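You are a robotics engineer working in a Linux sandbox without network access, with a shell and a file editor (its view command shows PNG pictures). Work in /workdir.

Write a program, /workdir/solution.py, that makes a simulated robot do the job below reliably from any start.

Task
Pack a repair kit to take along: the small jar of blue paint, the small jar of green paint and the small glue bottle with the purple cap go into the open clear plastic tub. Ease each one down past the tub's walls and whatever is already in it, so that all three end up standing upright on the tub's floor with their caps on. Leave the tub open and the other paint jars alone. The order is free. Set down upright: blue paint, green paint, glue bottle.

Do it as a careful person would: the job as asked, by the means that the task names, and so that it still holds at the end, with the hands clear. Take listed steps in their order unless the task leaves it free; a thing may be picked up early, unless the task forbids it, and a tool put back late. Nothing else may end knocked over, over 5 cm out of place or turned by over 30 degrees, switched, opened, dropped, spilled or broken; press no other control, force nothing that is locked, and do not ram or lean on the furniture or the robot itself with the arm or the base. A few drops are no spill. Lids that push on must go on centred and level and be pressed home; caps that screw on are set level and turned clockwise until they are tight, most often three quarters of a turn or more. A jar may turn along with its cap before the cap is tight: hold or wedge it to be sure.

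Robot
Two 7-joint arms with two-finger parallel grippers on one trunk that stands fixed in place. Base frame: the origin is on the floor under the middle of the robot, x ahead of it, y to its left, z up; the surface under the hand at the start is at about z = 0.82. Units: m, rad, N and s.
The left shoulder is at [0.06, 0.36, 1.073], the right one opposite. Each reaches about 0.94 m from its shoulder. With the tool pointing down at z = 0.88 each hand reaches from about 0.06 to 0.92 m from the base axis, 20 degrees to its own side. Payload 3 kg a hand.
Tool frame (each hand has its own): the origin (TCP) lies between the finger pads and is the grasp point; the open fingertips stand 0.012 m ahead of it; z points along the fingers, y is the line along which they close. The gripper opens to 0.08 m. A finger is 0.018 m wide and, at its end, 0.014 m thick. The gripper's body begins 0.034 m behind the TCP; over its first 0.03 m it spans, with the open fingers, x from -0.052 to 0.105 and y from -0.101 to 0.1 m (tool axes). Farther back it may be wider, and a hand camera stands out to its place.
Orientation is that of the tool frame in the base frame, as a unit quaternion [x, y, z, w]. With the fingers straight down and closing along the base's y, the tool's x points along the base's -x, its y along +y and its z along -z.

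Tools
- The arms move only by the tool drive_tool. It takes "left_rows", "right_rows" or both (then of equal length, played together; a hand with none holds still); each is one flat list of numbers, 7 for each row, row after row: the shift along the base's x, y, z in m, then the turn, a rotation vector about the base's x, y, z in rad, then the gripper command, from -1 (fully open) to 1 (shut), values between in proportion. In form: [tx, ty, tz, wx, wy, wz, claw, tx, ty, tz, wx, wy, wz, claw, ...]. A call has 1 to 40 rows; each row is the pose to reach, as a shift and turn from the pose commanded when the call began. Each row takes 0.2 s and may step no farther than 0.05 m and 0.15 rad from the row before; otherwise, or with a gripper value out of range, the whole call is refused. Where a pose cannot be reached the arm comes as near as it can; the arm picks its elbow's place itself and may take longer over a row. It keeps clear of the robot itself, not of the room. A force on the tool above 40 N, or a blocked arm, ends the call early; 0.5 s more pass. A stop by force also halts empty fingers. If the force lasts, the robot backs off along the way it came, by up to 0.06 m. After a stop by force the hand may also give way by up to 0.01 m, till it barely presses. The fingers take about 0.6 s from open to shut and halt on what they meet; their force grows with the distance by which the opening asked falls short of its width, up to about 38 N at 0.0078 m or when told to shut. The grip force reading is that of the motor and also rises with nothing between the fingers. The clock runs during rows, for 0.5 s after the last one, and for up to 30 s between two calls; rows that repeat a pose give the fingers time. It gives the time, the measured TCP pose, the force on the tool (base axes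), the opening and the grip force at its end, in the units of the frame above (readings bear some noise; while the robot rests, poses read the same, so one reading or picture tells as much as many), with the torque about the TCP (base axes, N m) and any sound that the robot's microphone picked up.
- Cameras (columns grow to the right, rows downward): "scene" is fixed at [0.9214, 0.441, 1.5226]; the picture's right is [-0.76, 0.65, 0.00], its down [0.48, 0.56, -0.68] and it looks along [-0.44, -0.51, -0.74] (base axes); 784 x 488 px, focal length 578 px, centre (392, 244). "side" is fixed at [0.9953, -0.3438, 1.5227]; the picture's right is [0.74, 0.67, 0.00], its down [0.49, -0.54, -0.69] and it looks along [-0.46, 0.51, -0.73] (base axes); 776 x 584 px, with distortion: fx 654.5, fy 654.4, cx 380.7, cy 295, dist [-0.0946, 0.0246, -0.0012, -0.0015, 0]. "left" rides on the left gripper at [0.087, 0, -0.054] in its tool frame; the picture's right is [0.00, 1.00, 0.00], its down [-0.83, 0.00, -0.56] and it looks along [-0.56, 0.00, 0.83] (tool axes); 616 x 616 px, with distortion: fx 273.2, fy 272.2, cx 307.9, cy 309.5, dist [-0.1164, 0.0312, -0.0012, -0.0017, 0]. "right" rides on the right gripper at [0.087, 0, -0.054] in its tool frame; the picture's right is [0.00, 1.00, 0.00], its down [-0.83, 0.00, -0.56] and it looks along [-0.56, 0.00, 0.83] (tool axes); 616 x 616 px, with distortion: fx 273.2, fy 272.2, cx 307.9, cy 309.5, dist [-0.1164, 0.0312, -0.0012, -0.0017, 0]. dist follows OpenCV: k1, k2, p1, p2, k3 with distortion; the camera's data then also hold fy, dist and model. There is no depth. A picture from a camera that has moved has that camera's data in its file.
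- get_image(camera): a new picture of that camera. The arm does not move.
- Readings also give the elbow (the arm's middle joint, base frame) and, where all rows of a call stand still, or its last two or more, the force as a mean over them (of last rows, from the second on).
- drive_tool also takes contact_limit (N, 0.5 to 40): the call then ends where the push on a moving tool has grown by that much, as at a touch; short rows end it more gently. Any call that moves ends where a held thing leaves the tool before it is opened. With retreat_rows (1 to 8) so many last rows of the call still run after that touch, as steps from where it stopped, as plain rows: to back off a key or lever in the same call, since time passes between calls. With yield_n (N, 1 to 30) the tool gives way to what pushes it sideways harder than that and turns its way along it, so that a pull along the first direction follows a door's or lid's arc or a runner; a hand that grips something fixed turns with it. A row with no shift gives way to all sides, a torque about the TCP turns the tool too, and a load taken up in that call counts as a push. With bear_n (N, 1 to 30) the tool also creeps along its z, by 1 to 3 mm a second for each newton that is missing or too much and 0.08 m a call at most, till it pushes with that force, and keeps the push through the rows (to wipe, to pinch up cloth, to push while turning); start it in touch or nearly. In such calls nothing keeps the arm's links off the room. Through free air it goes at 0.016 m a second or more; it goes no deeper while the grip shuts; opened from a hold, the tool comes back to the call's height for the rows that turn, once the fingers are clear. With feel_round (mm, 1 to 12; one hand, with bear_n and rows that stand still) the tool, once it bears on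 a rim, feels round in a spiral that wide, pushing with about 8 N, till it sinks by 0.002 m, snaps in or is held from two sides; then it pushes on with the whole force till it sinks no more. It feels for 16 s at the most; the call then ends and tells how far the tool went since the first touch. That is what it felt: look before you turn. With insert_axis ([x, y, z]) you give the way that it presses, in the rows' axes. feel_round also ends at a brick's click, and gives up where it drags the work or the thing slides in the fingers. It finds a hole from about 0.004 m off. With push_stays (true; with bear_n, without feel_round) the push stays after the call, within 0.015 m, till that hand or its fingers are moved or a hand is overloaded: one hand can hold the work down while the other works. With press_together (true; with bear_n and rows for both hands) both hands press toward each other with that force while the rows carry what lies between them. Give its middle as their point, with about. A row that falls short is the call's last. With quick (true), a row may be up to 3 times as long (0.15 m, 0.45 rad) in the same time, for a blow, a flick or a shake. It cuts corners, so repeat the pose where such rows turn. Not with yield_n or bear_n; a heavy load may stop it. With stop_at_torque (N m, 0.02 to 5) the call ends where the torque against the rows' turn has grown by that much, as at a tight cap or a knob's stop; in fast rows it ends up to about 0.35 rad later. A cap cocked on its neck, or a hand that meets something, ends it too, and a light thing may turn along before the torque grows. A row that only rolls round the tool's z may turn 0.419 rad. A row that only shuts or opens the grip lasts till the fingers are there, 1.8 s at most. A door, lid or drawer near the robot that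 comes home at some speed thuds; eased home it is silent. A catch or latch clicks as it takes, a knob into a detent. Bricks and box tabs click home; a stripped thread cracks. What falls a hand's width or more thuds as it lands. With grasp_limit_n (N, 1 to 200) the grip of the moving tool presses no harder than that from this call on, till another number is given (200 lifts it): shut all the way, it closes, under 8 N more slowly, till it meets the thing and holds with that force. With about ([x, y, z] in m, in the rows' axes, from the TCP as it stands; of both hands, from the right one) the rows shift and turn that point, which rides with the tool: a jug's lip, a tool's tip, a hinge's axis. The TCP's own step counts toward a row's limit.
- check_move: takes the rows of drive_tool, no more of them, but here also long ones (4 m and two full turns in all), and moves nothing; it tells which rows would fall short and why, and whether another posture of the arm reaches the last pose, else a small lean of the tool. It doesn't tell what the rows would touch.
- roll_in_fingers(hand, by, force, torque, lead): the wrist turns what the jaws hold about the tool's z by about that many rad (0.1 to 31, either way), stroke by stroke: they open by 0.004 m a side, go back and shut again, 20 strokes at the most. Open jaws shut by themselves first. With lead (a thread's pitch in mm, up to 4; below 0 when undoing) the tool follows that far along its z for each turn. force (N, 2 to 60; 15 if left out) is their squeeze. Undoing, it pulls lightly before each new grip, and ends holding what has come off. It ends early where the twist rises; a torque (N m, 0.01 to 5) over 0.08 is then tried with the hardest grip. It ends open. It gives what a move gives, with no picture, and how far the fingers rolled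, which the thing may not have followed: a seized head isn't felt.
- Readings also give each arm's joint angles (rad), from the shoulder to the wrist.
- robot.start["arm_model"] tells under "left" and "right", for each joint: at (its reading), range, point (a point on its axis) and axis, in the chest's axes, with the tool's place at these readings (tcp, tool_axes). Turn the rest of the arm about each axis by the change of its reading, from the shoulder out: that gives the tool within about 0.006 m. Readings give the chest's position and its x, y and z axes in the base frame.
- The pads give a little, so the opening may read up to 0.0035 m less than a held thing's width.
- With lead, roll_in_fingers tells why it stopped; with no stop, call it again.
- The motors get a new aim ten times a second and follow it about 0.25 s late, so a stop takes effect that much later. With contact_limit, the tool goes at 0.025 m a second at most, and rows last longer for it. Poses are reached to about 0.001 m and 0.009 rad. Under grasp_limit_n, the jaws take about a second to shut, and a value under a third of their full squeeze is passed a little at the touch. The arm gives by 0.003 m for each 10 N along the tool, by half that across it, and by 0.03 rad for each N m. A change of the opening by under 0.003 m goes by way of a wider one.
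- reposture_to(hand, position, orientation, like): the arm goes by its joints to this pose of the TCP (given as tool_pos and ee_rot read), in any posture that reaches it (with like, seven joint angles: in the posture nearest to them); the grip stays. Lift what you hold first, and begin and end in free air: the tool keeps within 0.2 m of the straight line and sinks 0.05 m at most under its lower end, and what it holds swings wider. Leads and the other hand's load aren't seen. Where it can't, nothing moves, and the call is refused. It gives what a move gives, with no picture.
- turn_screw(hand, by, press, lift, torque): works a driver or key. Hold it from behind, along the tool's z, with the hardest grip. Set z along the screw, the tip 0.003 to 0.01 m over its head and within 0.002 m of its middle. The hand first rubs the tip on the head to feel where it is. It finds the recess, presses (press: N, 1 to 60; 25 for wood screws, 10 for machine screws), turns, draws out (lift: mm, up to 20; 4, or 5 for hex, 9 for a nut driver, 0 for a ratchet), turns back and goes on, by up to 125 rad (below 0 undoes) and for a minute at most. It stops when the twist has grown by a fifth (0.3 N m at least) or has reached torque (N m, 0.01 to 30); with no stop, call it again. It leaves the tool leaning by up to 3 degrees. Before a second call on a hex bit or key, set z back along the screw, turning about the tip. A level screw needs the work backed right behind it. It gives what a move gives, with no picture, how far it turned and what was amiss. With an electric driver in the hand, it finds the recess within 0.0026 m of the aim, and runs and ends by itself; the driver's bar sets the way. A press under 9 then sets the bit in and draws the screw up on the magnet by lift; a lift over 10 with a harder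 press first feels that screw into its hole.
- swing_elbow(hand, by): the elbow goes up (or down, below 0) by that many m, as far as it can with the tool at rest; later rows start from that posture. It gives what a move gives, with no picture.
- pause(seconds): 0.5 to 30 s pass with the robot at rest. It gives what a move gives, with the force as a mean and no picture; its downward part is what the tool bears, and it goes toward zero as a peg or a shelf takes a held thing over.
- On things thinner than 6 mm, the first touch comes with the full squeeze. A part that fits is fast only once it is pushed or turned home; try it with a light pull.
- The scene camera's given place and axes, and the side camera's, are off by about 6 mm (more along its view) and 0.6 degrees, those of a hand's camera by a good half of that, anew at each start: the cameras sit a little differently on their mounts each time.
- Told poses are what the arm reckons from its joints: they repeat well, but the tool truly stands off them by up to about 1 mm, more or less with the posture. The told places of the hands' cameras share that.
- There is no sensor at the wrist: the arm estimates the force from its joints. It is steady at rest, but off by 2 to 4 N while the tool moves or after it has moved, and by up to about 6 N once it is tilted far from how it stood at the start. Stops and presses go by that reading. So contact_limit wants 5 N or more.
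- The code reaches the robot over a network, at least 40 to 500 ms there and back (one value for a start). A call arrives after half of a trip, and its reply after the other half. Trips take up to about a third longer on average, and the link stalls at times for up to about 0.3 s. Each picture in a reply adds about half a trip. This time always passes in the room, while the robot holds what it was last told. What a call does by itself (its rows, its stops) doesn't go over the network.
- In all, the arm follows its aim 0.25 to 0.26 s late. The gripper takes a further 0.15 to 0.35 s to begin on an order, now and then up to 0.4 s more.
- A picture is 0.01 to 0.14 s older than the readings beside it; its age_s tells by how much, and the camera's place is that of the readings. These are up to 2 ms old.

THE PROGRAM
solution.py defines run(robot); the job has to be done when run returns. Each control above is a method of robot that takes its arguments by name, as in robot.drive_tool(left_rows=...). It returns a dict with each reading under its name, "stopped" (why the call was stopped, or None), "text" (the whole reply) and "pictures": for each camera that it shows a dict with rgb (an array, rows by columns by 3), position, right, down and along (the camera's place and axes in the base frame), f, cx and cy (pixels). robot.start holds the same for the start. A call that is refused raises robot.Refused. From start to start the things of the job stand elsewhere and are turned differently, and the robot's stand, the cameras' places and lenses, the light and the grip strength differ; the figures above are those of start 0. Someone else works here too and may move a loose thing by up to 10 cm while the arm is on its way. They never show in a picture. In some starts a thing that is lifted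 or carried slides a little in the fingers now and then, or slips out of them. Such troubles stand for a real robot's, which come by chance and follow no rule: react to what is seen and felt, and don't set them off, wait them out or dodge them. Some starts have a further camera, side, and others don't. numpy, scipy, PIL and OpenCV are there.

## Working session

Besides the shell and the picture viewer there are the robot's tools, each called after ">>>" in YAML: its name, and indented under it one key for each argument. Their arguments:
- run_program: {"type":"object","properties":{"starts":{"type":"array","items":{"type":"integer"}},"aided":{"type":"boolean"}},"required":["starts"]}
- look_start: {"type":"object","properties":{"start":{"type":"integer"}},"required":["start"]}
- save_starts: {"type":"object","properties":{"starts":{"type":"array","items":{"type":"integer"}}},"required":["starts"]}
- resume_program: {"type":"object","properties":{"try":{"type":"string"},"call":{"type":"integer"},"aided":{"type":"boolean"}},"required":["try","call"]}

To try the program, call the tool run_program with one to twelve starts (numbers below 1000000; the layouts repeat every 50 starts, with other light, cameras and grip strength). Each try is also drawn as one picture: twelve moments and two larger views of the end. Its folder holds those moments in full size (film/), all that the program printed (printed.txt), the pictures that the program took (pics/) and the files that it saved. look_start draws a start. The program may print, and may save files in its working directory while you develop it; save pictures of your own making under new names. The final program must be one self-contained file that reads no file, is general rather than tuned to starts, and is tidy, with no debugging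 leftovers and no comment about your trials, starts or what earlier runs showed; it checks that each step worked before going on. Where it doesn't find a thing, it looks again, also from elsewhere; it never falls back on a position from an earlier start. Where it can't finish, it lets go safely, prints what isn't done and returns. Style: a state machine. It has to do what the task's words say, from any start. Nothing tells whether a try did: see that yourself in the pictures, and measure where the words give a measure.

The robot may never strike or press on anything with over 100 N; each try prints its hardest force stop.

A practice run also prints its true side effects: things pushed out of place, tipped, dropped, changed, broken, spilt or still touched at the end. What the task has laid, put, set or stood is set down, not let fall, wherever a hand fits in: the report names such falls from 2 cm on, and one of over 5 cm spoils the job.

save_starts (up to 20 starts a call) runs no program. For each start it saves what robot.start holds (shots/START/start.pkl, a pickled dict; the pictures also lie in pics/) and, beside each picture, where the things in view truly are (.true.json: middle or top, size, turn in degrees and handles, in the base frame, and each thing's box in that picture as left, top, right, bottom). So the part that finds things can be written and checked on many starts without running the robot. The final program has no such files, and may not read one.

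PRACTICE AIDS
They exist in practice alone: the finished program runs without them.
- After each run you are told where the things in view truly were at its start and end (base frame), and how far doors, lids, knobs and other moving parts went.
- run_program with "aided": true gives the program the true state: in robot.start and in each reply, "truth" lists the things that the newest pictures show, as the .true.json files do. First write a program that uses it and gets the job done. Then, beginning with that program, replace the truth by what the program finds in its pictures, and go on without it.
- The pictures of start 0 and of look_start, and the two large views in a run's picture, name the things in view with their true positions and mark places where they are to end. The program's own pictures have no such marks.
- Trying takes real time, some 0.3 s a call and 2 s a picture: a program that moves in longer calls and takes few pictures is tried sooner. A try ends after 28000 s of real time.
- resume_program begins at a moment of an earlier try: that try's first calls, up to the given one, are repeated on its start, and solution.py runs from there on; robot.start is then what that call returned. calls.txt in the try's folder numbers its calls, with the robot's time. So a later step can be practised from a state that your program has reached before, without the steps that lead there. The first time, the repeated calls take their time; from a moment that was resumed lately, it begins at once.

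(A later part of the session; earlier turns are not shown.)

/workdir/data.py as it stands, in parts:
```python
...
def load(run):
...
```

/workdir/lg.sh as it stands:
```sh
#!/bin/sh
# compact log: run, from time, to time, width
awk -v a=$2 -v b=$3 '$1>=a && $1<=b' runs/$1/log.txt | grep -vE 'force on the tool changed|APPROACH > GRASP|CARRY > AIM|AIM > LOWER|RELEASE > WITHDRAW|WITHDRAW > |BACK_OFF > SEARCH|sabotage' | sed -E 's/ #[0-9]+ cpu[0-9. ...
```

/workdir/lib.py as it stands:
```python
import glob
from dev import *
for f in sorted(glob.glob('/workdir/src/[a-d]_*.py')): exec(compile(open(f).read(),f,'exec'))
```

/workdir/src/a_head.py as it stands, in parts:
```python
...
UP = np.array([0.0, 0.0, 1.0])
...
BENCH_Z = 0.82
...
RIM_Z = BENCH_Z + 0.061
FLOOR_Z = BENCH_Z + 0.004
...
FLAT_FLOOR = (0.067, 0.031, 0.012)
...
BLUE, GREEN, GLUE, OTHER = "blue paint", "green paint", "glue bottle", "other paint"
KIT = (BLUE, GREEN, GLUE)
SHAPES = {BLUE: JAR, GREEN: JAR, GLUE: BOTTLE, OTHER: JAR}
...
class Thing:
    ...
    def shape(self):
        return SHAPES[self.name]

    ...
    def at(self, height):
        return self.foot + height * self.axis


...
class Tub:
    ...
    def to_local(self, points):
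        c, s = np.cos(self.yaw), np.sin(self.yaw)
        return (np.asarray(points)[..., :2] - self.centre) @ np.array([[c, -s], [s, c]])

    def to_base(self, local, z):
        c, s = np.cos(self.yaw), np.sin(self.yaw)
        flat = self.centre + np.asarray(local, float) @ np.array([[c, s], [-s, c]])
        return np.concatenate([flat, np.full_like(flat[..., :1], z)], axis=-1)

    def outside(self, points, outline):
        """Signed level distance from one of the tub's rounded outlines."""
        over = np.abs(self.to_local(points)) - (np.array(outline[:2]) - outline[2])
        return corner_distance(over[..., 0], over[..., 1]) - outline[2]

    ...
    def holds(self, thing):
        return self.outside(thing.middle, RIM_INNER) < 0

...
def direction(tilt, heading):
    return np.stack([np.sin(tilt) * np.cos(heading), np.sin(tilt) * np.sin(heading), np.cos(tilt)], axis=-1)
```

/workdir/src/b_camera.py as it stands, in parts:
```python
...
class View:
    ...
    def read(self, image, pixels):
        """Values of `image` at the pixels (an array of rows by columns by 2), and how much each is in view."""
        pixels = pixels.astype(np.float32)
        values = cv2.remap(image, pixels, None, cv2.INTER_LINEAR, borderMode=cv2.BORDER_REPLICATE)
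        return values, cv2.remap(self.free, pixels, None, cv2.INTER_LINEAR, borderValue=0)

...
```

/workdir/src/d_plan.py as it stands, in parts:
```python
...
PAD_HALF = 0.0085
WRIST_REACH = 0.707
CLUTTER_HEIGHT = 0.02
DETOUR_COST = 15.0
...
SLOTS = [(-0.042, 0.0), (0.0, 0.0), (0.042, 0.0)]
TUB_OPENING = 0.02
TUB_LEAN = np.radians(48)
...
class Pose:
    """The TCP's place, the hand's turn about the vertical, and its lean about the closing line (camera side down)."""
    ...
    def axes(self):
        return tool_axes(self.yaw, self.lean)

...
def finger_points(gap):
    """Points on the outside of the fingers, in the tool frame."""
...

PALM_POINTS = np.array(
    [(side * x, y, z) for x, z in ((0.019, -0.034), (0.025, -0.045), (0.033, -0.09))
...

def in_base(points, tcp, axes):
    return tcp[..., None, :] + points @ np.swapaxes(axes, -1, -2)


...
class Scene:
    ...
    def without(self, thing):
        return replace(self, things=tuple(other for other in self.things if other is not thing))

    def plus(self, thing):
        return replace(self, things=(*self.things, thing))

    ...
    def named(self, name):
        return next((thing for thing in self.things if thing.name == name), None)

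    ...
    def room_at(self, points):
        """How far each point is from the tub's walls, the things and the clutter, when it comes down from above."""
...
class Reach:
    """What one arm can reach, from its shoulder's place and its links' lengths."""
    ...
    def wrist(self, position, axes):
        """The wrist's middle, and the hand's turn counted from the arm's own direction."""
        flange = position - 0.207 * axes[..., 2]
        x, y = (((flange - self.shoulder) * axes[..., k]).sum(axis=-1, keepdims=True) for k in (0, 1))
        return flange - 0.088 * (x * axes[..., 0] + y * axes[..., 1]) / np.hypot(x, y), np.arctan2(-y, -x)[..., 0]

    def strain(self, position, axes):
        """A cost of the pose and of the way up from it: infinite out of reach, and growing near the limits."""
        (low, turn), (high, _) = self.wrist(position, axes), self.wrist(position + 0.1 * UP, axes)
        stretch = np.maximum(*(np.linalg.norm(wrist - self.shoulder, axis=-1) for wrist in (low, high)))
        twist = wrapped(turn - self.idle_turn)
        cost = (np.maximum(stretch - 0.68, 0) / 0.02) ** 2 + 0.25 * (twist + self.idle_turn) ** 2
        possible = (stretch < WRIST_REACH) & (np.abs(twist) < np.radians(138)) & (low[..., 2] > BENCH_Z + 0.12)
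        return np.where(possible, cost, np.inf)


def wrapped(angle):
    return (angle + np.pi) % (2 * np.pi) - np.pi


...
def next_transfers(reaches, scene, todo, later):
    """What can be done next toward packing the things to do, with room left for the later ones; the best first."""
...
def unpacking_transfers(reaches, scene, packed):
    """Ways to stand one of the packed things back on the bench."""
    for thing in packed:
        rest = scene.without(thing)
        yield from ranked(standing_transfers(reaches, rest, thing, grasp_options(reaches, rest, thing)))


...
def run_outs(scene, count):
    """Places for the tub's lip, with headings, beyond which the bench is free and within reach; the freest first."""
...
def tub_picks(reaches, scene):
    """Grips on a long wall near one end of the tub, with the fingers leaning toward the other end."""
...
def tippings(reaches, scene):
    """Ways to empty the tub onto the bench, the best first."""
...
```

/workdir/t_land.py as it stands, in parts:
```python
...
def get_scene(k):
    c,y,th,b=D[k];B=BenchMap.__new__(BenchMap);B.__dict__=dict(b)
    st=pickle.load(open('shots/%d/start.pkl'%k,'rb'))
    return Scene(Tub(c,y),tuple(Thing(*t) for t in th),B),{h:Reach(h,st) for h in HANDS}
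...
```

```bash
cd /workdir && cat src/b_camera.py src/c_sight.py
```

```text
# ---------------------------------------------------------------- cameras

class View:
    """One picture with its camera model; `mount` corrects the told camera pose in the camera's own axes."""

    def __init__(self, picture, mount=None, blind=None):
        self.picture = picture
        self.rgb = np.ascontiguousarray(picture["rgb"]).astype(np.float32)
        self.focal = np.array([picture["f"], picture.get("fy", picture["f"])])
        self.centre = np.array([picture["cx"], picture["cy"]])
        self.dist = np.array(picture.get("dist", np.zeros(5)), float)
        self.free = np.ones(self.rgb.shape[:2], np.float32) if blind is None else 1.0 - blind.astype(np.float32)
        self.set_mount(np.zeros(6) if mount is None else mount)

    def set_mount(self, mount):
        told = np.stack([self.picture[k] for k in ("right", "down", "along")], axis=1)
        self.origin = np.asarray(self.picture["position"]) + told @ mount[:3]
        self.axes = told @ Rotation.from_rotvec(mount[3:]).as_matrix()

    def project(self, points):
        """Pixels of points in the base frame; those far outside the field of view land off the picture."""
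        local = (np.asarray(points) - self.origin) @ self.axes
        depth = np.maximum(local[..., 2], 1e-4)
        x, y = local[..., 0] / depth, local[..., 1] / depth
        k1, k2, p1, p2, k3 = self.dist
        r2 = np.minimum(x * x + y * y, 4.0)
        gain = 1 + r2 * (k1 + r2 * (k2 + r2 * k3))
        x, y = np.clip(x, -4, 4), np.clip(y, -4, 4)
        bent = np.stack([x * gain + 2 * p1 * x * y + p2 * (r2 + 2 * x * x),
                         y * gain + p1 * (r2 + 2 * y * y) + 2 * p2 * x * y], axis=-1)
        return np.where(local[..., 2:] > 1e-3, self.centre + self.focal * bent, -1e3)

    def rays(self, pixels):
        matrix = np.array([[self.focal[0], 0, self.centre[0]], [0, self.focal[1], self.centre[1]], [0, 0, 1]])
        flat = cv2.undistortPointsIter(np.asarray(pixels, float).reshape(-1, 1, 2), matrix, self.dist, None, None,
                                       (cv2.TERM_CRITERIA_COUNT, 20, 0))[:, 0]
        return np.c_[flat, np.ones(len(flat))] @ self.axes.T

    def on_level(self, pixels, z):
        """Where the rays through these pixels meet the level plane at height z."""
        rays = self.rays(pixels)
        return self.origin + rays * ((z - self.origin[2]) / np.minimum(rays[:, 2:], -1e-3))

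    def read(self, image, pixels):
        """Values of `image` at the pixels (an array of rows by columns by 2), and how much each is in view."""
        pixels = pixels.astype(np.float32)
        values = cv2.remap(image, pixels, None, cv2.INTER_LINEAR, borderMode=cv2.BORDER_REPLICATE)
        return values, cv2.remap(self.free, pixels, None, cv2.INTER_LINEAR, borderValue=0)

    def sample(self, image, points):
        return self.read(image, self.project(points))

    def faces(self, point):
        """Whether the point is seen from above, well inside the picture and clear of the hand."""
        sight = self.origin - point
        around = point + 0.03 * direction(np.full((1, 8), np.pi / 2), np.arange(8)[None] * np.pi / 4)
        return sight[2] > 0.6 * np.linalg.norm(sight) and self.sample(self.free, around)[1].min() > 0.99

    def without(self, things, slack=0.0):
        """This view with what the things cover left out; `slack` lengthens them past their feet."""
        view = copy.copy(self)
        view.tones, view.free = self.tones, self.free.copy()
        for thing in things:
            outline = silhouettes(self.origin, thing.foot[None], thing.axis[None], -slack, thing.shape.height + 0.002,
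                                  thing.shape.radius + 0.002)
            pixels = self.project(outline[0])
            if pixels.min() > -500:
                cv2.fillPoly(view.free, [np.int32(pixels)], 0.0)
        return view

    @cached_property
    def wood(self):
        """The bench's chroma and brightness in this picture: the middle of the warm colours on the bench."""
        values, seen = self.sample(self.rgb, level_grid(*BENCH_AREA, BENCH_Z, 0.004))
        values = values[seen > 0.99]
        tint = chroma(values)
        warm = (tint[:, 0] - tint[:, 1] > 0.3) & (values[:, 1] > 50)
        if warm.sum() < 50:
            return np.array([0.2, -0.35]), 150.0
        return np.median(tint[warm], axis=0), float(np.median(values[warm, 1]))

    @cached_property
    def tones(self):
        """For each look that tells things apart: how much each pixel has it."""
        tint, light = self.wood
        rgb = blur(self.rgb, 0.7)
        high, low, hue = rgb.max(axis=-1), rgb.min(axis=-1), chroma(rgb)
        purple = ramp(hue.min(axis=-1), 0.05, 0.45)
        return {"black": np.clip(0.47 - np.log((2.5 * high - 1.5 * low + 1) / light), 0, 1.67) / 0.75 * (1 - purple),
                "purple": purple,
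                "not wood": ramp(np.linalg.norm(hue - np.float32(tint), axis=-1), 0.15, 0.45),
                "pale": np.log(low + 15)}


def level_grid(x_range, y_range, z, step):
    x, y = np.meshgrid(np.arange(*x_range, step), np.arange(*y_range, step), indexing="ij")
    return np.stack([x, y, np.full_like(x, z)], axis=-1)


def blur(image, sigma):
    return cv2.GaussianBlur(image, (0, 0), sigma)


def ramp(values, zero_at, one_at):
    return np.clip((values - zero_at) / (one_at - zero_at), 0, 1)


def chroma(rgb):
    """Red over green and blue over green, as logarithms."""
    log = np.log(rgb + 6.0)
    return np.stack([log[..., 0] - log[..., 1], log[..., 2] - log[..., 1]], axis=-1)


def hand_mask(shape, gap):
    """The part of a hand camera's picture that the gripper's own body and fingers may cover."""
    mask = np.zeros(shape[:2], np.uint8)
    mask[490:] = 1
    inner = 2600 * gap / 2 - 22
    for side in (-1, 1):
        outline = np.array([[inner, 365], [inner + 100, 365], [inner + 240, 495], [inner + 20, 495], [inner, 470]])
        cv2.fillPoly(mask, [np.int32(outline * [side, 1] + [shape[1] / 2, 0])], 1)
    return mask


def bench_texture(view, grid):
    """The wood grain on the grid, and where bare wood is seen."""
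    tint, light = view.wood
    values, seen = view.sample(view.rgb, grid)
    smooth = blur(values, 1.5)
    bare = (np.linalg.norm(chroma(smooth) - tint, axis=-1) < 0.11) & (smooth[..., 1] > 0.55 * light) & (seen > 0.99)
    bare &= np.linalg.norm(grid - view.origin, axis=-1) < 1.9 * (view.origin[2] - BENCH_Z)
    grey = np.log(values.sum(axis=-1) + 10)
    return np.clip(blur(grey, 1.0) - blur(grey, 5.0), -0.06, 0.06), bare


def match_patches(first, second, reach, half=20):
    """Patches of bare wood found in both textures: cell in the first, cell in the second, 2x2 weight."""
    (grain_a, bare_a), (grain_b, bare_b) = first, second
    usable = cv2.erode((bare_a & bare_b).astype(np.uint8), np.ones((2 * half + 7,) * 2, np.uint8), borderValue=0)
    edge = half + reach
    for i in range(edge, usable.shape[0] - edge - 1, 14):
        for j in range(edge, usable.shape[1] - edge - 1, 14):
            if not usable[i, j]:
                continue
            score = cv2.matchTemplate(grain_b[i - edge:i + edge + 1, j - edge:j + edge + 1],
                                      grain_a[i - half:i + half + 1, j - half:j + half + 1], cv2.TM_CCOEFF_NORMED)
            a, b = np.unravel_index(score.argmax(), score.shape)
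            if score[a, b] < 0.6 or min(a, b) == 0 or max(a, b) == 2 * reach:
                continue
            s = score[a - 1:a + 2, b - 1:b + 2].astype(float)
            mixed = (s[2, 2] + s[0, 0] - s[2, 0] - s[0, 2]) / 4
            curve = -np.array([[s[2, 1] + s[0, 1] - 2 * s[1, 1], mixed], [mixed, s[1, 2] + s[1, 0] - 2 * s[1, 1]]])
            size, turn = np.linalg.eigh(curve)
            if size[0] < 1e-4:
                continue
            shift = np.array([a, b]) - reach + np.linalg.solve(curve, [s[2, 1] - s[0, 1], s[1, 2] - s[1, 0]]) / 2
            weight = np.where(size > 0.015, np.sqrt(np.minimum(size, 0.15) / 0.15), 0.0)
            yield np.array([i, j], float), np.array([i, j]) + shift, weight[:, None] * turn.T


def calibrate_mount(views):
    """The mount correction under which the bench's grain lies at the same place in all views of one hand."""
    step = 0.001
    middle = np.mean([view.origin for view in views], axis=0)
    grid = level_grid((0.45, 1.0), (middle[1] - 0.35, middle[1] + 0.35), BENCH_Z, step)
    spread = np.array([0.003] * 3 + [0.006] * 3)
    mount, count, error = np.zeros(6), 0, np.inf
    for reach in (14, 6, 4):
        textures = [bench_texture(view, grid) for view in views]
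        links = []
        for a, b in itertools.combinations(range(len(views)), 2):
            found = list(match_patches(textures[a], textures[b], reach))
            if found:
                cells_a, cells_b, weights = map(np.array, zip(*found))
                pixels = [views[k].project(grid[0, 0] + step * np.c_[cells, np.zeros(len(cells))])
                          for k, cells in ((a, cells_a), (b, cells_b))]
                links.append((a, b, *pixels, weights))
        if not links:
            break

        def misfit(scaled):
            for view in views:
                view.set_mount(scaled * spread)
            gaps = [np.einsum("nij,nj->ni", w, (views[a].on_level(pa, BENCH_Z) - views[b].on_level(pb, BENCH_Z))[:, :2])
                    for a, b, pa, pb, w in links]
            return np.r_[np.concatenate(gaps).ravel() / (reach * 1e-4), scaled]

        fit = least_squares(misfit, mount / spread, loss="soft_l1")
        mount = fit.x * spread
        gaps = np.abs(misfit(fit.x)[:-6]) * reach * 1e-4
        count, error = len(gaps) // 2, float(np.median(gaps[gaps > 0]))
    return mount, count, error


# ---------------------------------------------------------------- finding the things and the tub

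def climb(score, start, steps, scales):
    """Pattern search for the best parameters; `score` takes a batch of them and the present scale."""
    best = np.array(start, float)
    pattern = np.array(list(itertools.product(*[(0, -step, step) if step else (0,) for step in steps])))
    for scale in scales:
        for _ in range(5):
            winner = score(best + scale * pattern, scale).argmax()
            best += scale * pattern[winner]
            if winner == 0:
                break
    return best


def edge_contrast(view, tone, outlines, depth, limit=1.0, counted=True):
    """For each closed outline: how far the tone inside exceeds that outside, summed along it, and its length in view."""
    pixels = view.project(outlines)
    along = np.roll(pixels, -1, axis=1) - np.roll(pixels, 1, axis=1)
    length = np.linalg.norm(along, axis=-1, keepdims=True) + 1e-6
    normal = along[..., ::-1] * [1, -1] / length
    normal *= np.sign((normal * length * (pixels - pixels.mean(axis=1, keepdims=True))).sum(axis=(1, 2), keepdims=True))
    offset = normal * np.maximum(depth * view.focal[0] / np.linalg.norm(outlines - view.origin, axis=-1, keepdims=True), 1.0)
    inside, seen_inside = view.read(view.tones[tone], pixels - offset)
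    outside, seen_outside = view.read(view.tones[tone], pixels + offset)
    weight = np.minimum(length[..., 0] / 2, 40) * seen_inside * seen_outside * counted
    return (weight * np.clip(inside - outside, -limit, limit)).sum(axis=1), weight.sum(axis=1)


def silhouettes(eye, feet, axes, low, high, radius):
    """The outlines of cylinders as seen from `eye`."""
    height = ((eye - feet) * axes).sum(axis=-1, keepdims=True)
    toward = eye - feet - height * axes
    distance = np.linalg.norm(toward, axis=-1, keepdims=True) + 1e-9
    toward /= distance
    tangent = np.arccos(np.minimum(radius / distance, 1))
    arc, side = np.linspace(-1, 1, 13), np.linspace(low, high, 6)[1:-1]
    near, far = tangent * arc, np.pi - (np.pi - tangent) * arc
    turn = np.hstack([np.where(height > high, far, near), tangent + 0 * side,
                      np.where(height < low, far, near)[:, ::-1], -tangent + 0 * side])[..., None]
    rise = np.r_[high + 0 * arc, side[::-1], low + 0 * arc, side][:, None]
    return (feet[:, None] + rise * axes[:, None]
            + radius * (np.cos(turn) * toward[:, None] + np.sin(turn) * np.cross(axes, toward)[:, None]))


def covered(eye, points, feet, axes, low, high, radius):
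    """Whether the rays from `eye` through the points also pass through the cylinders."""
    start, rays, axes = (eye - feet)[:, None], points - eye, axes[:, None]
    rise, climb_rate = (start * axes).sum(axis=-1), (rays * axes).sum(axis=-1) + 1e-9
    start, rays = start - rise[..., None] * axes, rays - climb_rate[..., None] * axes
    nearest = -(start * rays).sum(axis=-1) / ((rays ** 2).sum(axis=-1) + 1e-12)
    reach = (np.clip(rise + nearest * climb_rate, low, high) - rise) / climb_rate
    return np.linalg.norm(start + reach[..., None] * rays, axis=-1) < radius


def likeness(views, shape, feet, axes, depth, others=()):
    """How well the outlines of the cap and of the band show in the views (0 to 1 each), and the cap outline's pixels."""
    sums = np.zeros((2, 2, len(feet)))
    for view, k in itertools.product(views, (0, 1)):
        outlines = silhouettes(view.origin, feet, axes, *shape.parts[k])
        bare = ~covered(view.origin, outlines, feet, axes, *shape.parts[1 - k])
        for other in others:
            low, high, radius = 0.0, other.shape.height + 0.001, other.shape.radius + 0.001
            bare &= ~covered(view.origin, outlines, other.foot[None], other.axis[None], low, high, radius)
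        sums[k] += edge_contrast(view, shape.tones[k], outlines, depth, counted=bare)
    return *(sums[:, 0] / (sums[:, 1] + 25)), sums[0, 1]


def match(views, shape, feet, axes, depth, others=()):
    cap, band, _ = likeness(views, shape, feet, axes, depth, others)
    return 0.7 * cap + 0.3 * band


def resting(shape, rests):
    """Feet and axes of things, from rows of the cap's x and y, the height of their lowest point, tilt and heading."""
    axes = direction(rests[:, 3], rests[:, 4])
    return np.c_[rests[:, :2] - shape.cap_middle * axes[:, :2], rests[:, 2] + shape.depth(rests[:, 3])], axes


def thing_at(name, rest):
    feet, axes = resting(SHAPES[name], np.array([rest]))
    return Thing(name, feet[0], axes[0])


def settle(views, thing, others=(), scales=(4, 2, 1, 0.4), free=False):
    """The thing's pose fitted to the views; unless it is free, it keeps its level, and stands or lies as it did."""
    shape = thing.shape
    leaning = not thing.upright and abs(thing.tilt - np.pi / 2) > 0.01
    steps = (0.001, 0.001, 0.001 * free, 0.04 * (free or leaning), 0.04 * (free or not thing.upright))
    rest = climb(lambda rests, scale: match(views, shape, *resting(shape, rests), 0.001 * max(scale, 0.8), others),
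                 [*thing.at(shape.cap_middle)[:2], thing.level, thing.tilt, thing.heading], steps, scales)
    return thing_at(thing.name, rest)


def evidence(views, thing, others=()):
    """How well the thing's cap and band show at its pose, and the pixels of cap outline that tell so."""
    return np.ravel(likeness(views, thing.shape, thing.foot[None], thing.axis[None], 0.002, others))


def cap_spots(views, tone, area, z, count):
    """The places at height z where the views agree best on a small patch of the tone."""
    step = 0.003
    grid = level_grid(*area, z, step)
    values, seen = zip(*(view.sample(view.tones[tone], grid) for view in views))
    mean = (np.array(values) * seen).sum(axis=0) / (np.sum(seen, axis=0) + 0.3)
    patch = blur(mean, 2) - blur(mean, 8)
    cells = np.argwhere((patch == cv2.dilate(patch, np.ones((7, 7), np.uint8))) & (patch > 0.12))
    return [grid[i, j, :2] for i, j in sorted(cells, key=lambda cell: -patch[tuple(cell)])[:count]]


def find_shapes(views, name, tub, bench, count, known):
    """Up to `count` more things of this name's shape, standing, lying or leaning on the tub, the clearest first."""
    shape, found = SHAPES[name], []
    for tilt, handicap in ((0, 0.0), (np.pi / 2, 0.0), (0.5, 0.06), (1.0, 0.06)):
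        headings = np.radians(np.arange(0, 360, 20)) if tilt else [0.0]
        z = BENCH_Z + 0.002 + shape.cap_middle * np.cos(tilt) + shape.radius * np.sin(tilt)
        for spot in cap_spots(views, shape.tones[0], BENCH_AREA, z, count + 5):
            if not bench.has_place_at(spot) or (handicap and tub.outside(spot, RIM_OUTER) > 0.04):
                continue
            rests = np.array([[*spot, BENCH_Z, tilt, heading] for heading in headings])
            rests[:, 2] = tub.ground(resting(shape, rests)[0])
            rough = match(views, shape, *resting(shape, rests), 0.005)
            if rough.max() > 0.25:
                thing = settle(views, thing_at(name, rests[rough.argmax()]), (), (4, 2, 1))
                cap, band, _ = evidence(views, thing)
                found.append((0.7 * cap + 0.3 * band - handicap, thing))
    kept = []
    for score, thing in sorted(found, key=lambda entry: -entry[0]):
        if score > 0.44 and not any(overlap(thing, other) for other in (*known, *kept)):
            kept.append(thing)
    return [settle(views, thing, [t for t in kept if t is not thing], (2, 1, 0.4)) for thing in kept[:count]]


def find_fallen(views, name, tub, known):
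    """A thing of this name's shape in any pose in, on or beside the tub, from close views; None if none shows."""
    shape, views = SHAPES[name], [view.without(known) for view in views]
    rests = np.array([[*spot, z - shape.cap_middle * np.cos(tilt) - shape.depth(tilt), tilt, heading]
                      for z in np.arange(FLOOR_Z + 0.01, RIM_Z + shape.height, 0.01)
                      for spot in cap_spots(views, shape.tones[0], tub.surroundings, z, 3)
                      for tilt in np.radians(np.arange(0, 181, 30))
                      for heading in np.radians(np.arange(0, 360, 30))]).reshape(-1, 5)
    rests = rests[rests[:, 2] > BENCH_Z - 0.01]
    if not len(rests):
        return None
    rough = match(views, shape, *resting(shape, rests), 0.005)
    fits = [settle(views, thing_at(name, rest), (), (5, 2.5, 1), free=True) for rest in rests[np.argsort(-rough)[:8]]]
    best = max(fits, key=lambda fit: match(views, shape, fit.foot[None], fit.axis[None], 0.002)[0])
    best = settle(views, seated(best, tub), (), (1, 0.4))
    return best if evidence(views, best)[0] > 0.5 and not any(overlap(best, other) for other in known) else None


def seated(thing, tub):
    """The thing standing or lying exactly, and exactly on the ground or the rim, where it nearly does."""
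    tilt = next((exact for exact in (0.0, np.pi / 2) if abs(thing.tilt - exact) < 0.2), thing.tilt)
    level = next((z for z in (tub.ground(thing.foot), RIM_Z) if abs(thing.level - z) < 0.008), thing.level)
    return thing_at(thing.name, [*thing.at(thing.shape.cap_middle)[:2], level, tilt, thing.heading])


def overlap(first, second):
    cores = [np.array([t.at(h) for h in np.linspace(0.012, t.shape.height - 0.006, 4)]) for t in (first, second)]
    return np.linalg.norm(cores[0][:, None] - cores[1], axis=-1).min() < 0.022


def paint_colours(views, jar):
    """The shares of blue, green and other paint among what shows of the jar's paint."""
    across = np.cross(jar.axis, [0.6, 0.48, 0.64])
    across /= np.linalg.norm(across)
    turn = np.linspace(0, 2 * np.pi, 36, endpoint=False)[:, None]
    normals = np.cos(turn) * across + np.sin(turn) * np.cross(jar.axis, across)
    heights = np.linspace(0.006, 0.033, 10)
    points = jar.foot + heights[:, None, None] * jar.axis + JAR.parts[1][2] * normals
    votes = np.zeros(3)
    for view in views:
        rays = view.origin - points
        rays /= np.linalg.norm(rays, axis=-1, keepdims=True)
        values, seen = view.sample(blur(view.rgb, 0.8), points)
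        weight = seen * ((rays * normals).sum(axis=-1) > 0.35)
        (red, blue), light = np.moveaxis(chroma(values) - view.wood[0], -1, 0), values.max(axis=-1) / view.wood[1]
        kinds = ((blue - red > 0.25) & ((light < 0.42) | (blue - red > 0.85)),
                 (blue < -0.3) & (red < -0.02),
                 (blue < -0.55) & (red > 0.07))
        votes += [(weight * kind).sum() for kind in kinds]
    return votes / (votes.sum() + 5)


def rim_outline(outline, tubs):
    """Points round one of the rim's outlines, for rows of the tub's x, y and yaw."""
    length, width, radius = outline
    turn = np.linspace(0, np.pi / 2, 6)
    corner = np.c_[length - radius + radius * np.cos(turn), width - radius + radius * np.sin(turn)]
    quarter = np.r_[[[length, (width - radius) / 2.5]], corner, [[x * (length - radius), width] for x in np.arange(0.86, 0, -0.16)]]
    half = np.r_[quarter, quarter[::-1] * [-1, 1]]
    return np.array([Tub(row[:2], row[2]).to_base(np.r_[half, -half], RIM_Z) for row in tubs])


def rim_likeness(views, tubs, depth):
    """How well the rim shows as a pale band (about 0 to 1), and the pixels of its outline in view."""
    outer, inner, limit = rim_outline(RIM_OUTER, tubs), rim_outline(RIM_INNER, tubs), 0.15
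    contrast, pixels = sum(np.array(edge_contrast(view, "pale", outer, depth, limit)) for view in views)
    inner_contrast = sum(edge_contrast(view, "pale", inner, min(depth, 0.002), limit)[0] for view in views)
    return (contrast - 0.5 * inner_contrast) / limit / (pixels + 100), pixels


def settle_tub(views, tub, scales=(4, 2, 1, 0.4)):
    fit = climb(lambda tubs, scale: rim_likeness(views, tubs, max(0.001 * scale, 0.001))[0],
                [*tub.centre, tub.yaw], (0.001, 0.001, 0.015), scales)
    return Tub(fit[:2], fit[2])


def rim_evidence(views, tub):
    return np.ravel(rim_likeness(views, np.array([[*tub.centre, tub.yaw]]), 0.0015))


def find_tub(views, area=BENCH_AREA):
    """The tub, from the edges that the views agree on at the rim's height; None if it doesn't show."""
    step, half = 0.002, 50
    grid = level_grid(*area, RIM_Z, step)
    slopes, cover = np.zeros((2, *grid.shape[:2]), np.float32), 0.5
    for view in views:
        pale, seen = view.sample(view.tones["pale"], grid)
        slope, seen = np.array(np.gradient(blur(pale, 0.8))), cv2.erode(seen, np.ones((5, 5), np.uint8))
        slopes += seen * slope / np.maximum(np.linalg.norm(slope, axis=0), 0.04)
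        cover = cover + seen
    slopes = np.pad(slopes / cover, ((0, 0), (half, half), (half, half)))
    cells = step * np.moveaxis(np.mgrid[-half:half + 1, -half:half + 1], 0, -1)
    guesses = []
    for yaw in np.radians(np.arange(0, 180, 4)):
        inside = blur(np.float32(Tub(np.zeros(2), yaw).outside(cells, RIM_OUTER) < 0), 1.0)
        score = sum(cv2.matchTemplate(a, b, cv2.TM_CCORR) for a, b in zip(slopes, np.gradient(inside)))
        guesses.append((score.max(), Tub(grid[np.unravel_index(score.argmax(), score.shape)][:2], yaw)))
    fits = [settle_tub(views, tub, (2, 1, 0.4)) for _, tub in sorted(guesses, key=lambda guess: -guess[0])[:3]]
    best = max(fits, key=lambda tub: rim_evidence(views, tub)[0])
    return best if rim_evidence(views, best)[0] > 0.3 else None


def name_jars(views, jars, wanted):
    """The jars under their names; each wanted name goes to the first jar that shows that paint."""
    named, wanted = [], set(wanted)
    for jar in jars:
        shares = paint_colours(views, jar)
        name = (BLUE, GREEN, OTHER)[shares.argmax()]
        named.append(replace(jar, name=name if name in wanted and 2 * shares.max() - shares.sum() > 0.25 else OTHER))
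        wanted.discard(named[-1].name)
    return named


def find_things(views, tub, bench, known):
    """The things that show in the views besides the known ones."""
    views = [view.without(known) for view in views]
    wanted = set(KIT) - {thing.name for thing in known}
    bottles = find_shapes(views, GLUE, tub, bench, 1, known) if GLUE in wanted else []
    jars = find_shapes(views, OTHER, tub, bench, 4, (*known, *bottles))
    return name_jars(views, jars, wanted) + bottles


def refit(views, thing, things):
    """The thing fitted anew, or None if it isn't where it was; and the pixels of outline that tell so."""
    others = [other for other in things if other is not thing]
    fit = settle(views, thing, others, (2, 1, 0.4))
    cap, _, pixels = evidence(views, fit, others)
    return fit if cap > 0.33 and np.linalg.norm(fit.middle - thing.middle) < 0.008 else None, pixels


def came_along(before, after, thing):
    """Whether the thing has moved with the camera between two views, rather than stayed where it was."""
    across = np.cross(thing.axis, before.origin - thing.middle)
    across *= thing.shape.radius / np.linalg.norm(across)
    points = (thing.foot + np.linspace(-0.003, thing.shape.height, 60)[:, None, None] * thing.axis
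              + np.linspace(-0.7, 0.7, 15)[:, None] * across + 0.7 * np.cross(across, thing.axis))
    first, seen = before.sample(blur(before.rgb, 1.5), points)
    misfits = []
    for shift in (0.0, after.origin - before.origin):
        second, still_seen = after.sample(blur(after.rgb, 1.5), points + shift)
        change = np.abs(np.log((second + 10) / (first + 10))).sum(axis=-1)
        misfits.append((change * seen * still_seen).sum() / ((seen * still_seen).sum() + 1))
    return misfits[1] < 0.8 * misfits[0]


def bench_shows(views, points):
    """Whether bare wood, and whether wood or the cutting mat, is seen through each point in one of the views."""
    bare = flat = np.zeros(points.shape[:2], bool)
    for view in views:
        values, seen = view.sample(blur(view.rgb, 1.2), points)
        hue = chroma(values) - view.wood[0]
        wood = (np.linalg.norm(hue, axis=-1) < 0.15) & (values[..., 1] > 0.5 * view.wood[1]) & (seen > 0.99)
        mat = (hue[..., 0] < -0.55) & (np.abs(hue[..., 1] - 0.3) < 0.25) & (seen > 0.99)
        bare, flat = bare | wood, flat | wood | mat
    return bare, flat


class BenchMap:
    """Where the bench begins, and how far each place is from anything but wood, from clutter and from bulky things."""
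    STEP = 0.005

    def __init__(self, views, tub, earlier):
        self.grid = level_grid(*BENCH_AREA, BENCH_Z, self.STEP)
        bare, flat = bench_shows(views, self.grid)
        self.front = earlier.front if earlier else np.median(self.grid[self.broad(bare).argmax(axis=0), 0, 0])
        self.flat = flat | (self.grid[..., 0] < self.front + 0.02) | (tub.outside(self.grid, RIM_OUTER) < 0.03)
        self.openness, self.clear = self.depth(np.pad(bare[1:-1, 1:-1], 1)), self.depth(self.flat)
        low = self.flat | bench_shows(views, self.grid + 0.05 * UP)[1]
        self.bulk = earlier.bulk if earlier else self.depth(~self.broad(~low))

    @staticmethod
    def broad(mask):
        return cv2.morphologyEx(np.uint8(mask), cv2.MORPH_OPEN, cv2.getStructuringElement(cv2.MORPH_ELLIPSE, (9, 9))) > 0

    def depth(self, mask):
        return self.STEP * cv2.distanceTransform(cv2.medianBlur(np.uint8(mask), 3), cv2.DIST_L2, 5)

    def account_for(self, things):
        """What these things cover is no clutter."""
        for thing, share in itertools.product(things, (0.2, 0.8)):
            self.flat |= np.linalg.norm((self.grid - thing.at(share * thing.shape.height))[..., :2], axis=-1) < 0.044
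        self.clear = self.depth(self.flat)

    def look_up(self, table, points):
        cells = np.rint((points[..., :2] - self.grid[0, 0, :2]) / self.STEP).astype(int)
        cells = np.clip(cells, 0, np.array(table.shape) - 1)
        return table[cells[..., 0], cells[..., 1]]

    def has_place_at(self, point):
        return point[0] > self.front - 0.015 and self.look_up(self.bulk, point) > 0.005
```

```bash
cd /workdir && cat > t_joint.py <<'E'
import pickle,glob,numpy as np,sys
for f in sorted(glob.glob('runs/0[123]*_start*/shots.pkl')):
    try: S=pickle.load(open(f,'rb'))
    except Exception as e: continue
    out=[]
    for h in('left','right'):
        try: J=np.array([s[2][h+'_joint angles'] for s in S])
        except Exception: break
        if np.abs(J[:,0]).max()>1.2 or np.abs(J[:,2]).max()>1.2: out.append(f'{h} j1 {J[:,0].min():.2f}..{J[:,0].max():.2f} j3 {J[:,2].min():.2f}..{J[:,2].max():.2f} first {np.argmax(np.abs(J[:,[0,2]]).max(1)>1.2)}/{len(J)}')
    if out: print(f[5:-10],*out)
E
python3 t_joint.py; grep -n -B3 -A1 -E "^(39[0-9]|38[5-9])\..*stop" runs/030_start66/log.txt | cut -c1-220; grep -n -B3 -A1 -E "^(11[5-9]|12[0-5]|67[0-9])\..*stop" runs/030_start67/log.txt | cut -c1-220
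```

```text
010_start5 right j1 -0.07..2.86 j3 -2.38..0.18 first 55/80
014_start25 right j1 -0.02..1.37 j3 -0.81..0.36 first 24/50
023_start16 left j1 -0.56..1.23 j3 -0.90..0.61 first 16/27
030_start65 left j1 -2.44..0.23 j3 0.28..2.48 first 64/164
030_start67 left j1 -0.59..2.86 j3 -2.19..0.94 first 146/248
92-382.2    check: left hand would fall short: row 11, 12, 13, 14, 15 (row 11: the arm is stretched; short by 0.023 m and 0.733 rad; another posture of the arm reaches the last pose)
93-382.2 PLAN > APPROACH #76 cpu1.3 green paint left c11.8 h0.048 open0.052 pick[269.  33.] place[234. -57.] goal[ 0.7  -0.04  0.82] tilt0
94-388.4 APPROACH > GRASP #77 cpu0.2 
95:388.4    stop stopped in row 5 (left hand): the force on the tool changed by as much [0.7448, -0.0945, 0.8815] [2.1, -0.4, 0.5] 0.0518
96-390.4 GRASP > BACK_OFF #77 cpu0.0 gap 0.0518 dz 39.6 in hand None
24-111.7 PLAN > APPROACH #26 cpu2.5 blue paint left c8.2 h0.048 open0.052 pick[-88. -40.] place[358.  50.] goal[0.69 0.19 0.82] tilt0
25-117.8 APPROACH > GRASP #27 cpu0.2 
26-117.8    !moved tub [0.745, 0.008, 0.85] -> [0.747, 0.002, 0.85] yaw 11.0 tilt 0
27:117.8    stop stopped in row 6 (left hand): the force on the tool changed by as much [0.6911, 0.1267, 0.8653] [-1.0, -0.7, 1.4] 0.052
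28-120.5 GRASP > BACK_OFF #27 cpu0.0 gap 0.052 dz 23.6 in hand None
--
188-668.3 INSPECT > PLAN #138 cpu0.1 tub[0.746 0.002]9 glu[ 0.71 -0.18] gre[0.746 0.002] blu[0.699 0.152]t90h-99 oth[0.71  0.399]
189-668.3 PLAN > APPROACH #138 cpu1.1 blue paint left c9.1 h0.048 open0.052 pick[-99. -40.] place[359.  50.] goal[0.66 0.21 0.82] tilt0
190-674.0 APPROACH > GRASP #139 cpu0.1 
191:674.0    stop stopped in row 7 (left hand): the force on the tool changed by as much [0.696, 0.1284, 0.8556] [-0.4, -0.1, -0.2] 0.052
192-677.2 GRASP > BACK_OFF #139 cpu0.0 gap 0.052 dz 13.9 in hand None
```

View /workdir/start0/pics/000_side.png

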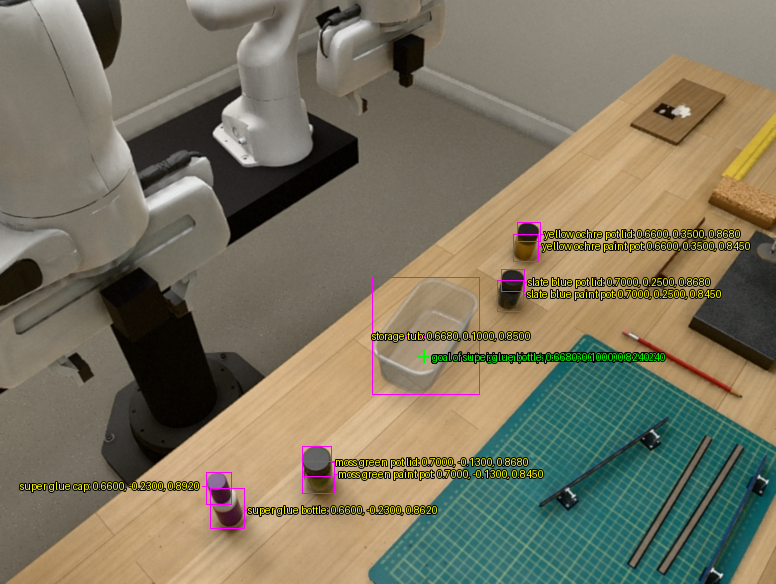

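```bash
cd /workdir && cp -r src old/src_v5 && python3 - <<'E'
import re
p='src/d_plan.py';s=open(p).read()
old=s[s.index('PALM_POINTS = np.array('):s.index('def in_base')]
new='''# The gripper's body, the box and the camera on its two sides, and the wrist, in the tool frame.
PALM_POINTS = np.array(
    [(side * x, y, z) for x, z in ((0.019, -0.034), (0.025, -0.045), (0.029, -0.066), (0.033, -0.09))
     for y in np.linspace(-0.102, 0.102, 15) for side in (-1, 1)]
    + [(x, y, z) for y in (-0.017, 0.0, 0.017)
       for x, z in ((-0.035, -0.045), (-0.053, -0.045), (-0.055, -0.06), (-0.055, -0.075), (-0.055, -0.09),
                    (0.07, -0.056), (0.09, -0.047), (0.106, -0.062), (0.1, -0.08))]
    + [(0.05 * np.cos(turn), 0.05 * np.sin(turn), z) for z in (-0.105, -0.125, -0.145, -0.17)
       for turn in (-0.5, 0.0, 0.5, np.pi - 0.5, np.pi, np.pi + 0.5)])


'''
s=s.replace(old,new)
old=s[s.index('    def strain(self'):s.index('def wrapped')]
new='''    def bend(self, wrist, axes):
        """How far the tool points down from the forearm's line, with the elbow up."""
        offset = wrist - self.shoulder
        distance, level = np.linalg.norm(offset, axis=-1), np.linalg.norm(offset[..., :2], axis=-1)
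        at_wrist = np.arccos(np.clip((FOREARM ** 2 + distance ** 2 - UPPER_ARM ** 2) / (2 * FOREARM * distance), -1, 1))
        ahead = (offset[..., :2] * axes[..., :2, 2]).sum(axis=-1) / level
        return np.arctan2(-axes[..., 2, 2], ahead) + np.arctan2(offset[..., 2], level) - at_wrist - FOREARM_CRANK

    def strain(self, position, axes):
        """A cost of the pose and of the way up from it: infinite out of reach, and growing near the limits."""
        (low, turn), (high, _) = self.wrist(position, axes), self.wrist(position + 0.1 * UP, axes)
        stretch = np.maximum(*(np.linalg.norm(wrist - self.shoulder, axis=-1) for wrist in (low, high)))
        twist, bend = wrapped(turn - self.idle_turn), self.bend(low, axes)
        cost = ((np.maximum(stretch - 0.68, 0) / 0.02) ** 2 + 0.25 * (twist + self.idle_turn) ** 2
                + (np.minimum(bend, 0) / 0.15) ** 2)
        possible = (stretch < WRIST_REACH) & (np.abs(twist) < np.radians(138)) & (bend > -0.45)
        return np.where(possible & (low[..., 2] > BENCH_Z + 0.12), cost, np.inf)


'''
s=s.replace(old,new)
s=s.replace("WRIST_REACH = 0.707\n","UPPER_ARM, FOREARM, FOREARM_CRANK = 0.3266, 0.3928, 0.212\nWRIST_REACH = 0.707\n")
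open(p,'w').write(s)
E
cat > t_bend.py <<'E'
from lib import *
import glob
R=[]
for f in sorted(glob.glob('runs/030_start6[056]/shots.pkl')):
    S=pickle.load(open(f,'rb'));st=pickle.load(open('shots/0/start.pkl','rb'))
    for cam,pic,r,state,t in S:
        re=Reach(cam,st);ax=Rotation.from_quat(r[cam+'_ee_rot']).as_matrix();p=np.array(r[cam+'_tool_pos'])
        J=r[cam+'_joint angles'];R.append((re.bend(re.wrist(p,ax)[0],ax),J[5],J[4],J[2]))
R=np.array(R);R=R[np.argsort(R[:,0])];print(R[:14].round(2));print(np.percentile(R[:,0]-R[:,1],[5,50,95]).round(2))
E
python3 t_bend.py; ./lg.sh 030_start64 330 420 170 | head -20
```

```text
[[-0.55 -0.57 -0.32 -0.4 ]
 [-0.54 -0.53 -0.09 -0.7 ]
 [-0.54 -0.52 -0.07 -0.68]
 [-0.53 -0.53 -0.2  -0.8 ]
 [-0.53 -0.52 -0.13 -0.72]
 [-0.52 -0.54 -0.34 -0.39]
 [-0.52 -0.5  -0.07 -0.69]
 [-0.51 -0.53 -0.39 -0.79]
 [-0.48 -0.5  -0.41 -0.8 ]
 [-0.41 -0.51 -0.78 -0.85]
 [-0.4  -0.4  -0.47 -0.87]
 [-0.29 -0.17 -0.1   0.83]
 [-0.27 -0.15 -0.1   0.84]
 [-0.09 -0.   -0.02  0.96]]
[-0.17 -0.01  0.  ]
330.3 LOWER > RELEASE gap .0196 dz -.1 in hand [-1. -. 28.]
337.6 PLAN > APPROACH glue right c30.0 h.066 open.040 pick[369. .] place[369. -.] goal[.72 -.27 .82] tilt0
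347.1 GRASP > CARRY gap .0196 dz -.9 in hand None
356.5 LOWER > RELEASE gap .0196 dz -.8 in hand [-. -1. 26.]
363.3 PLAN > APPROACH glue right c30.0 h.066 open.040 pick[369. .] place[369. -.] goal[.72 -.27 .82] tilt0
372.9 GRASP > CARRY gap .0196 dz -.4 in hand None
382.4 LOWER > RELEASE gap .0196 dz -.5 in hand [-. -. 27.]
389.1 PLAN > APPROACH glue right c30.0 h.066 open.040 pick[369. .] place[369. -.] goal[.72 -.27 .82] tilt0
399.2 GRASP > CARRY gap .0196 dz .4 in hand None
408.5 LOWER > RELEASE gap .0196 dz .5 in hand [. -1. 28.]
415.3 PLAN > APPROACH glue right c30.0 h.066 open.040 pick[369. .] place[369. -.] goal[.72 -.27 .82] tilt0
```

```bash
cd /workdir && ./lg.sh 030_start64 200 330 190 | grep -E "INSPECT|PLAN|landed" | tail -6; cat t_tip.py | head -30
```

```text
247.8 INSPECT > PLAN tub[.705 .]129 glu[.76 -.231] blu[.679 .033] gre[.726 -.026]
252.3 PLAN > APPROACH green right c1.8 h.048 open.038 pick[399. .] place[349. -.] goal[.705 . .824] tilt0
272.0 SEARCH > INSPECT tub[.705 .]126 glu[.76 -.23] blu[.67 .038] gre[.712 .01]t90h114
279.0 INSPECT > PLAN tub[.706 .001]129 glu[.76 -.23] blu[.67 .039] gre[.712 .012]t90h115
284.8 PLAN > APPROACH glue right c30.6 h.066 open.040 pick[369. .] place[369. -.] goal[.72 -.27 .82] tilt0
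310.9 PLAN > APPROACH glue right c30.0 h.066 open.040 pick[369. .] place[369. -.] goal[.72 -.27 .82] tilt0
from t_land import *
for key in sorted(D):
    sc,reaches=get_scene(key); k=BLUE
    sc=sc.without(sc.named(k)).plus(Thing(k,sc.tub.to_base([0.01,0],FLOOR_Z+.017),direction(np.pi/2,sc.tub.yaw)))
    t0=time.time(); P=[p for p in tub_picks(reaches,sc) if np.isfinite(p[0])]; T=tippings(reaches,sc)
    s=f'{key} tub{sc.tub.centre.round(2)} {np.degrees(sc.tub.yaw):.0f} picks {len(P)} lanes {len(run_outs(sc,4))} n {len(T)} {time.time()-t0:.1f}s'
    if T: t=T[0]; s+=f' c{t.cost:.1f} {t.hand} pick{np.degrees([t.pick.yaw,t.pick.lean]).round()} end{t.route[4].position.round(2)}{np.degrees([t.route[4].yaw,t.route[4].lean]).round()}'
    print(s)
```

```bash
cd /workdir && cat > t_in.py <<'E'
# usage: t_in.py seed n : things fallen into the tub; how often is there a way out
from t_land import *
def local_thing(sc,name,xy,rel):
    sh=SHAPES[name]
    if rel is None: return Thing(name,sc.tub.to_base(xy,FLOOR_Z),UP)
    ax=direction(np.pi/2,sc.tub.yaw+rel);return Thing(name,sc.tub.to_base(xy,FLOOR_Z)+sh.radius*UP-sh.height/2*ax,ax)
def fits(sc,th):
    pts=np.array([th.at(h) for h in np.linspace(0.004,th.shape.height-.004,5)])
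    if th.upright: pts=pts[:1]
    ends=th.shape.radius*np.cross(th.axis,UP)
    if th.upright: ok=sc.tub.outside(th.foot,FLAT_FLOOR)<-th.shape.radius+.003
    else: ok=sc.tub.outside(np.array([th.at(h)+e for h in(0,th.shape.height) for e in(ends,-ends)]),FLAT_FLOOR).max()<.005
    return ok and all(np.linalg.norm((pts[:,None]-np.array([o.at(h) for h in np.linspace(.004,o.shape.height-.004,5)]))[...,:2],axis=-1).min()>th.shape.radius+o.shape.radius-.003 for o in sc.things)
def trial(seed):
    rng=np.random.default_rng(seed);key=sorted(D)[rng.integers(len(D))];sc,reaches=get_scene(key);n=rng.integers(3);down=set()
    for j in range(n): sc=sc.without(sc.named(KIT[j])).plus(local_thing(sc,KIT[j],SLOTS[(rng.integers(2),2)[j] if n==2 else rng.integers(3)],None));down.add(KIT[j])
    k=KIT[n];sc=sc.without(sc.named(k));up=rng.random()<.4
    for _ in range(3000):
        th=local_thing(sc,k,rng.uniform(-1,1,2)*[.055,.02],None if up else rng.uniform(0,2*np.pi))
        if fits(sc,th): break
    else: return 'nofit',''
    sc=sc.plus(th);s=f'{seed} L{key} tub{sc.tub.centre.round(2)}{np.degrees(sc.tub.yaw):.0f} n{n} {"up" if up else "lying"} {sc.tub.to_local(th.middle).round(3)} ';way=''
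    for step in range(4):
        inside=[t for t in sc.things if sc.tub.holds(t)];fallen=[t for t in inside if t.name not in down];todo=[t for t in map(sc.named,KIT) if t not in inside]
        if next(next_transfers(reaches,sc,fallen,todo),None): return way+'pick',s
        t=next(unpacking_transfers(reaches,sc,[t for t in inside if t not in fallen]),None)
        if t: sc=sc.without(t.thing).plus(t.goal);down.discard(t.thing.name);way+='u';continue
        if tippings(reaches,sc): return way+'tip',s
        return 'NONE',s+f'{way} picks {len([p for p in tub_picks(reaches,sc)])} reachable {len([p for p in tub_picks(reaches,sc) if np.isfinite(p[0])])} lanes {len(run_outs(sc,6))}'
if __name__=='__main__':
    import collections
    with Pool(2) as p: R=p.map(trial,range(int(sys.argv[1]),int(sys.argv[1])+int(sys.argv[2])))
    for w,s in R:
        if w=='NONE': print(s)
    print(collections.Counter((w,'up' if ' up ' in s else 'ly') for w,s in R))
E
nproc; time python3 t_in.py 0 120
```

```text
2
Counter({('pick', 'up'): 40, ('nofit', 'ly'): 29, ('utip', 'ly'): 15, ('pick', 'ly'): 13, ('tip', 'ly'): 10, ('utip', 'up'): 7, ('upick', 'ly'): 3, ('upick', 'up'): 2, ('tip', 'up'): 1})
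real	1m30.705s
user	2m46.119s
sys	0m4.425s
```

```bash
cd /workdir && cat > t_64.py <<'E'
from t_in import *
sc,reaches=get_scene(14);sc=replace(sc,tub=Tub(np.array([.706,.001]),np.radians(129)))
sc=sc.without(sc.named(BLUE)).without(sc.named(GREEN))
sc=sc.plus(Thing(BLUE,np.array([.67,.039,FLOOR_Z]),UP)).plus(local_thing(sc,GREEN,sc.tub.to_local([.712,.012]),np.radians(-14)))
tub=sc.tub
for end, side, lean in itertools.product((-1, 1), (-1, 1), (-TUB_LEAN, TUB_LEAN)):
    tcp = tub.to_base([0.037 * end, 0.041 * side], RIM_Z - 0.004)
    pick = Pose(tcp, tub.yaw + np.pi * (end * lean > 0), lean)
    P=np.r_[finger_points(TUB_OPENING), PALM_POINTS];hp = in_base(P, tcp, pick.axes);r=sc.room_at(hp)
    print(end,side,round(lean,2),r.min().round(4),P[r.argmin()].round(3),hp[:,2].min().round(3),[float(np.round(re.strain(tcp,pick.axes),1)) for re in reaches.values()])
print(len(run_outs(sc,6)),len(tippings(reaches,sc)))
E
python3 t_64.py
```

```text
-1 -1 -0.84 0.0046 [-0.019 -0.073 -0.034] 0.862 [inf, inf]
-1 -1 0.84 0.0046 [ 0.019  0.015 -0.034] 0.84 [inf, inf]
-1 1 -0.84 0.0046 [-0.019  0.015 -0.034] 0.862 [inf, 0.4]
-1 1 0.84 0.0046 [ 0.019 -0.073 -0.034] 0.84 [inf, 0.9]
1 -1 -0.84 0.0007 [-0.01   0.028 -0.011] 0.862 [inf, 0.7]
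1 -1 0.84 0.0007 [ 0.01  -0.028 -0.011] 0.84 [3.3, inf]
1 1 -0.84 -0.0026 [-0.01  -0.024 -0.005] 0.862 [inf, 0.5]
1 1 0.84 -0.0026 [ 0.01   0.024 -0.005] 0.84 [6.5, inf]
48 0
```

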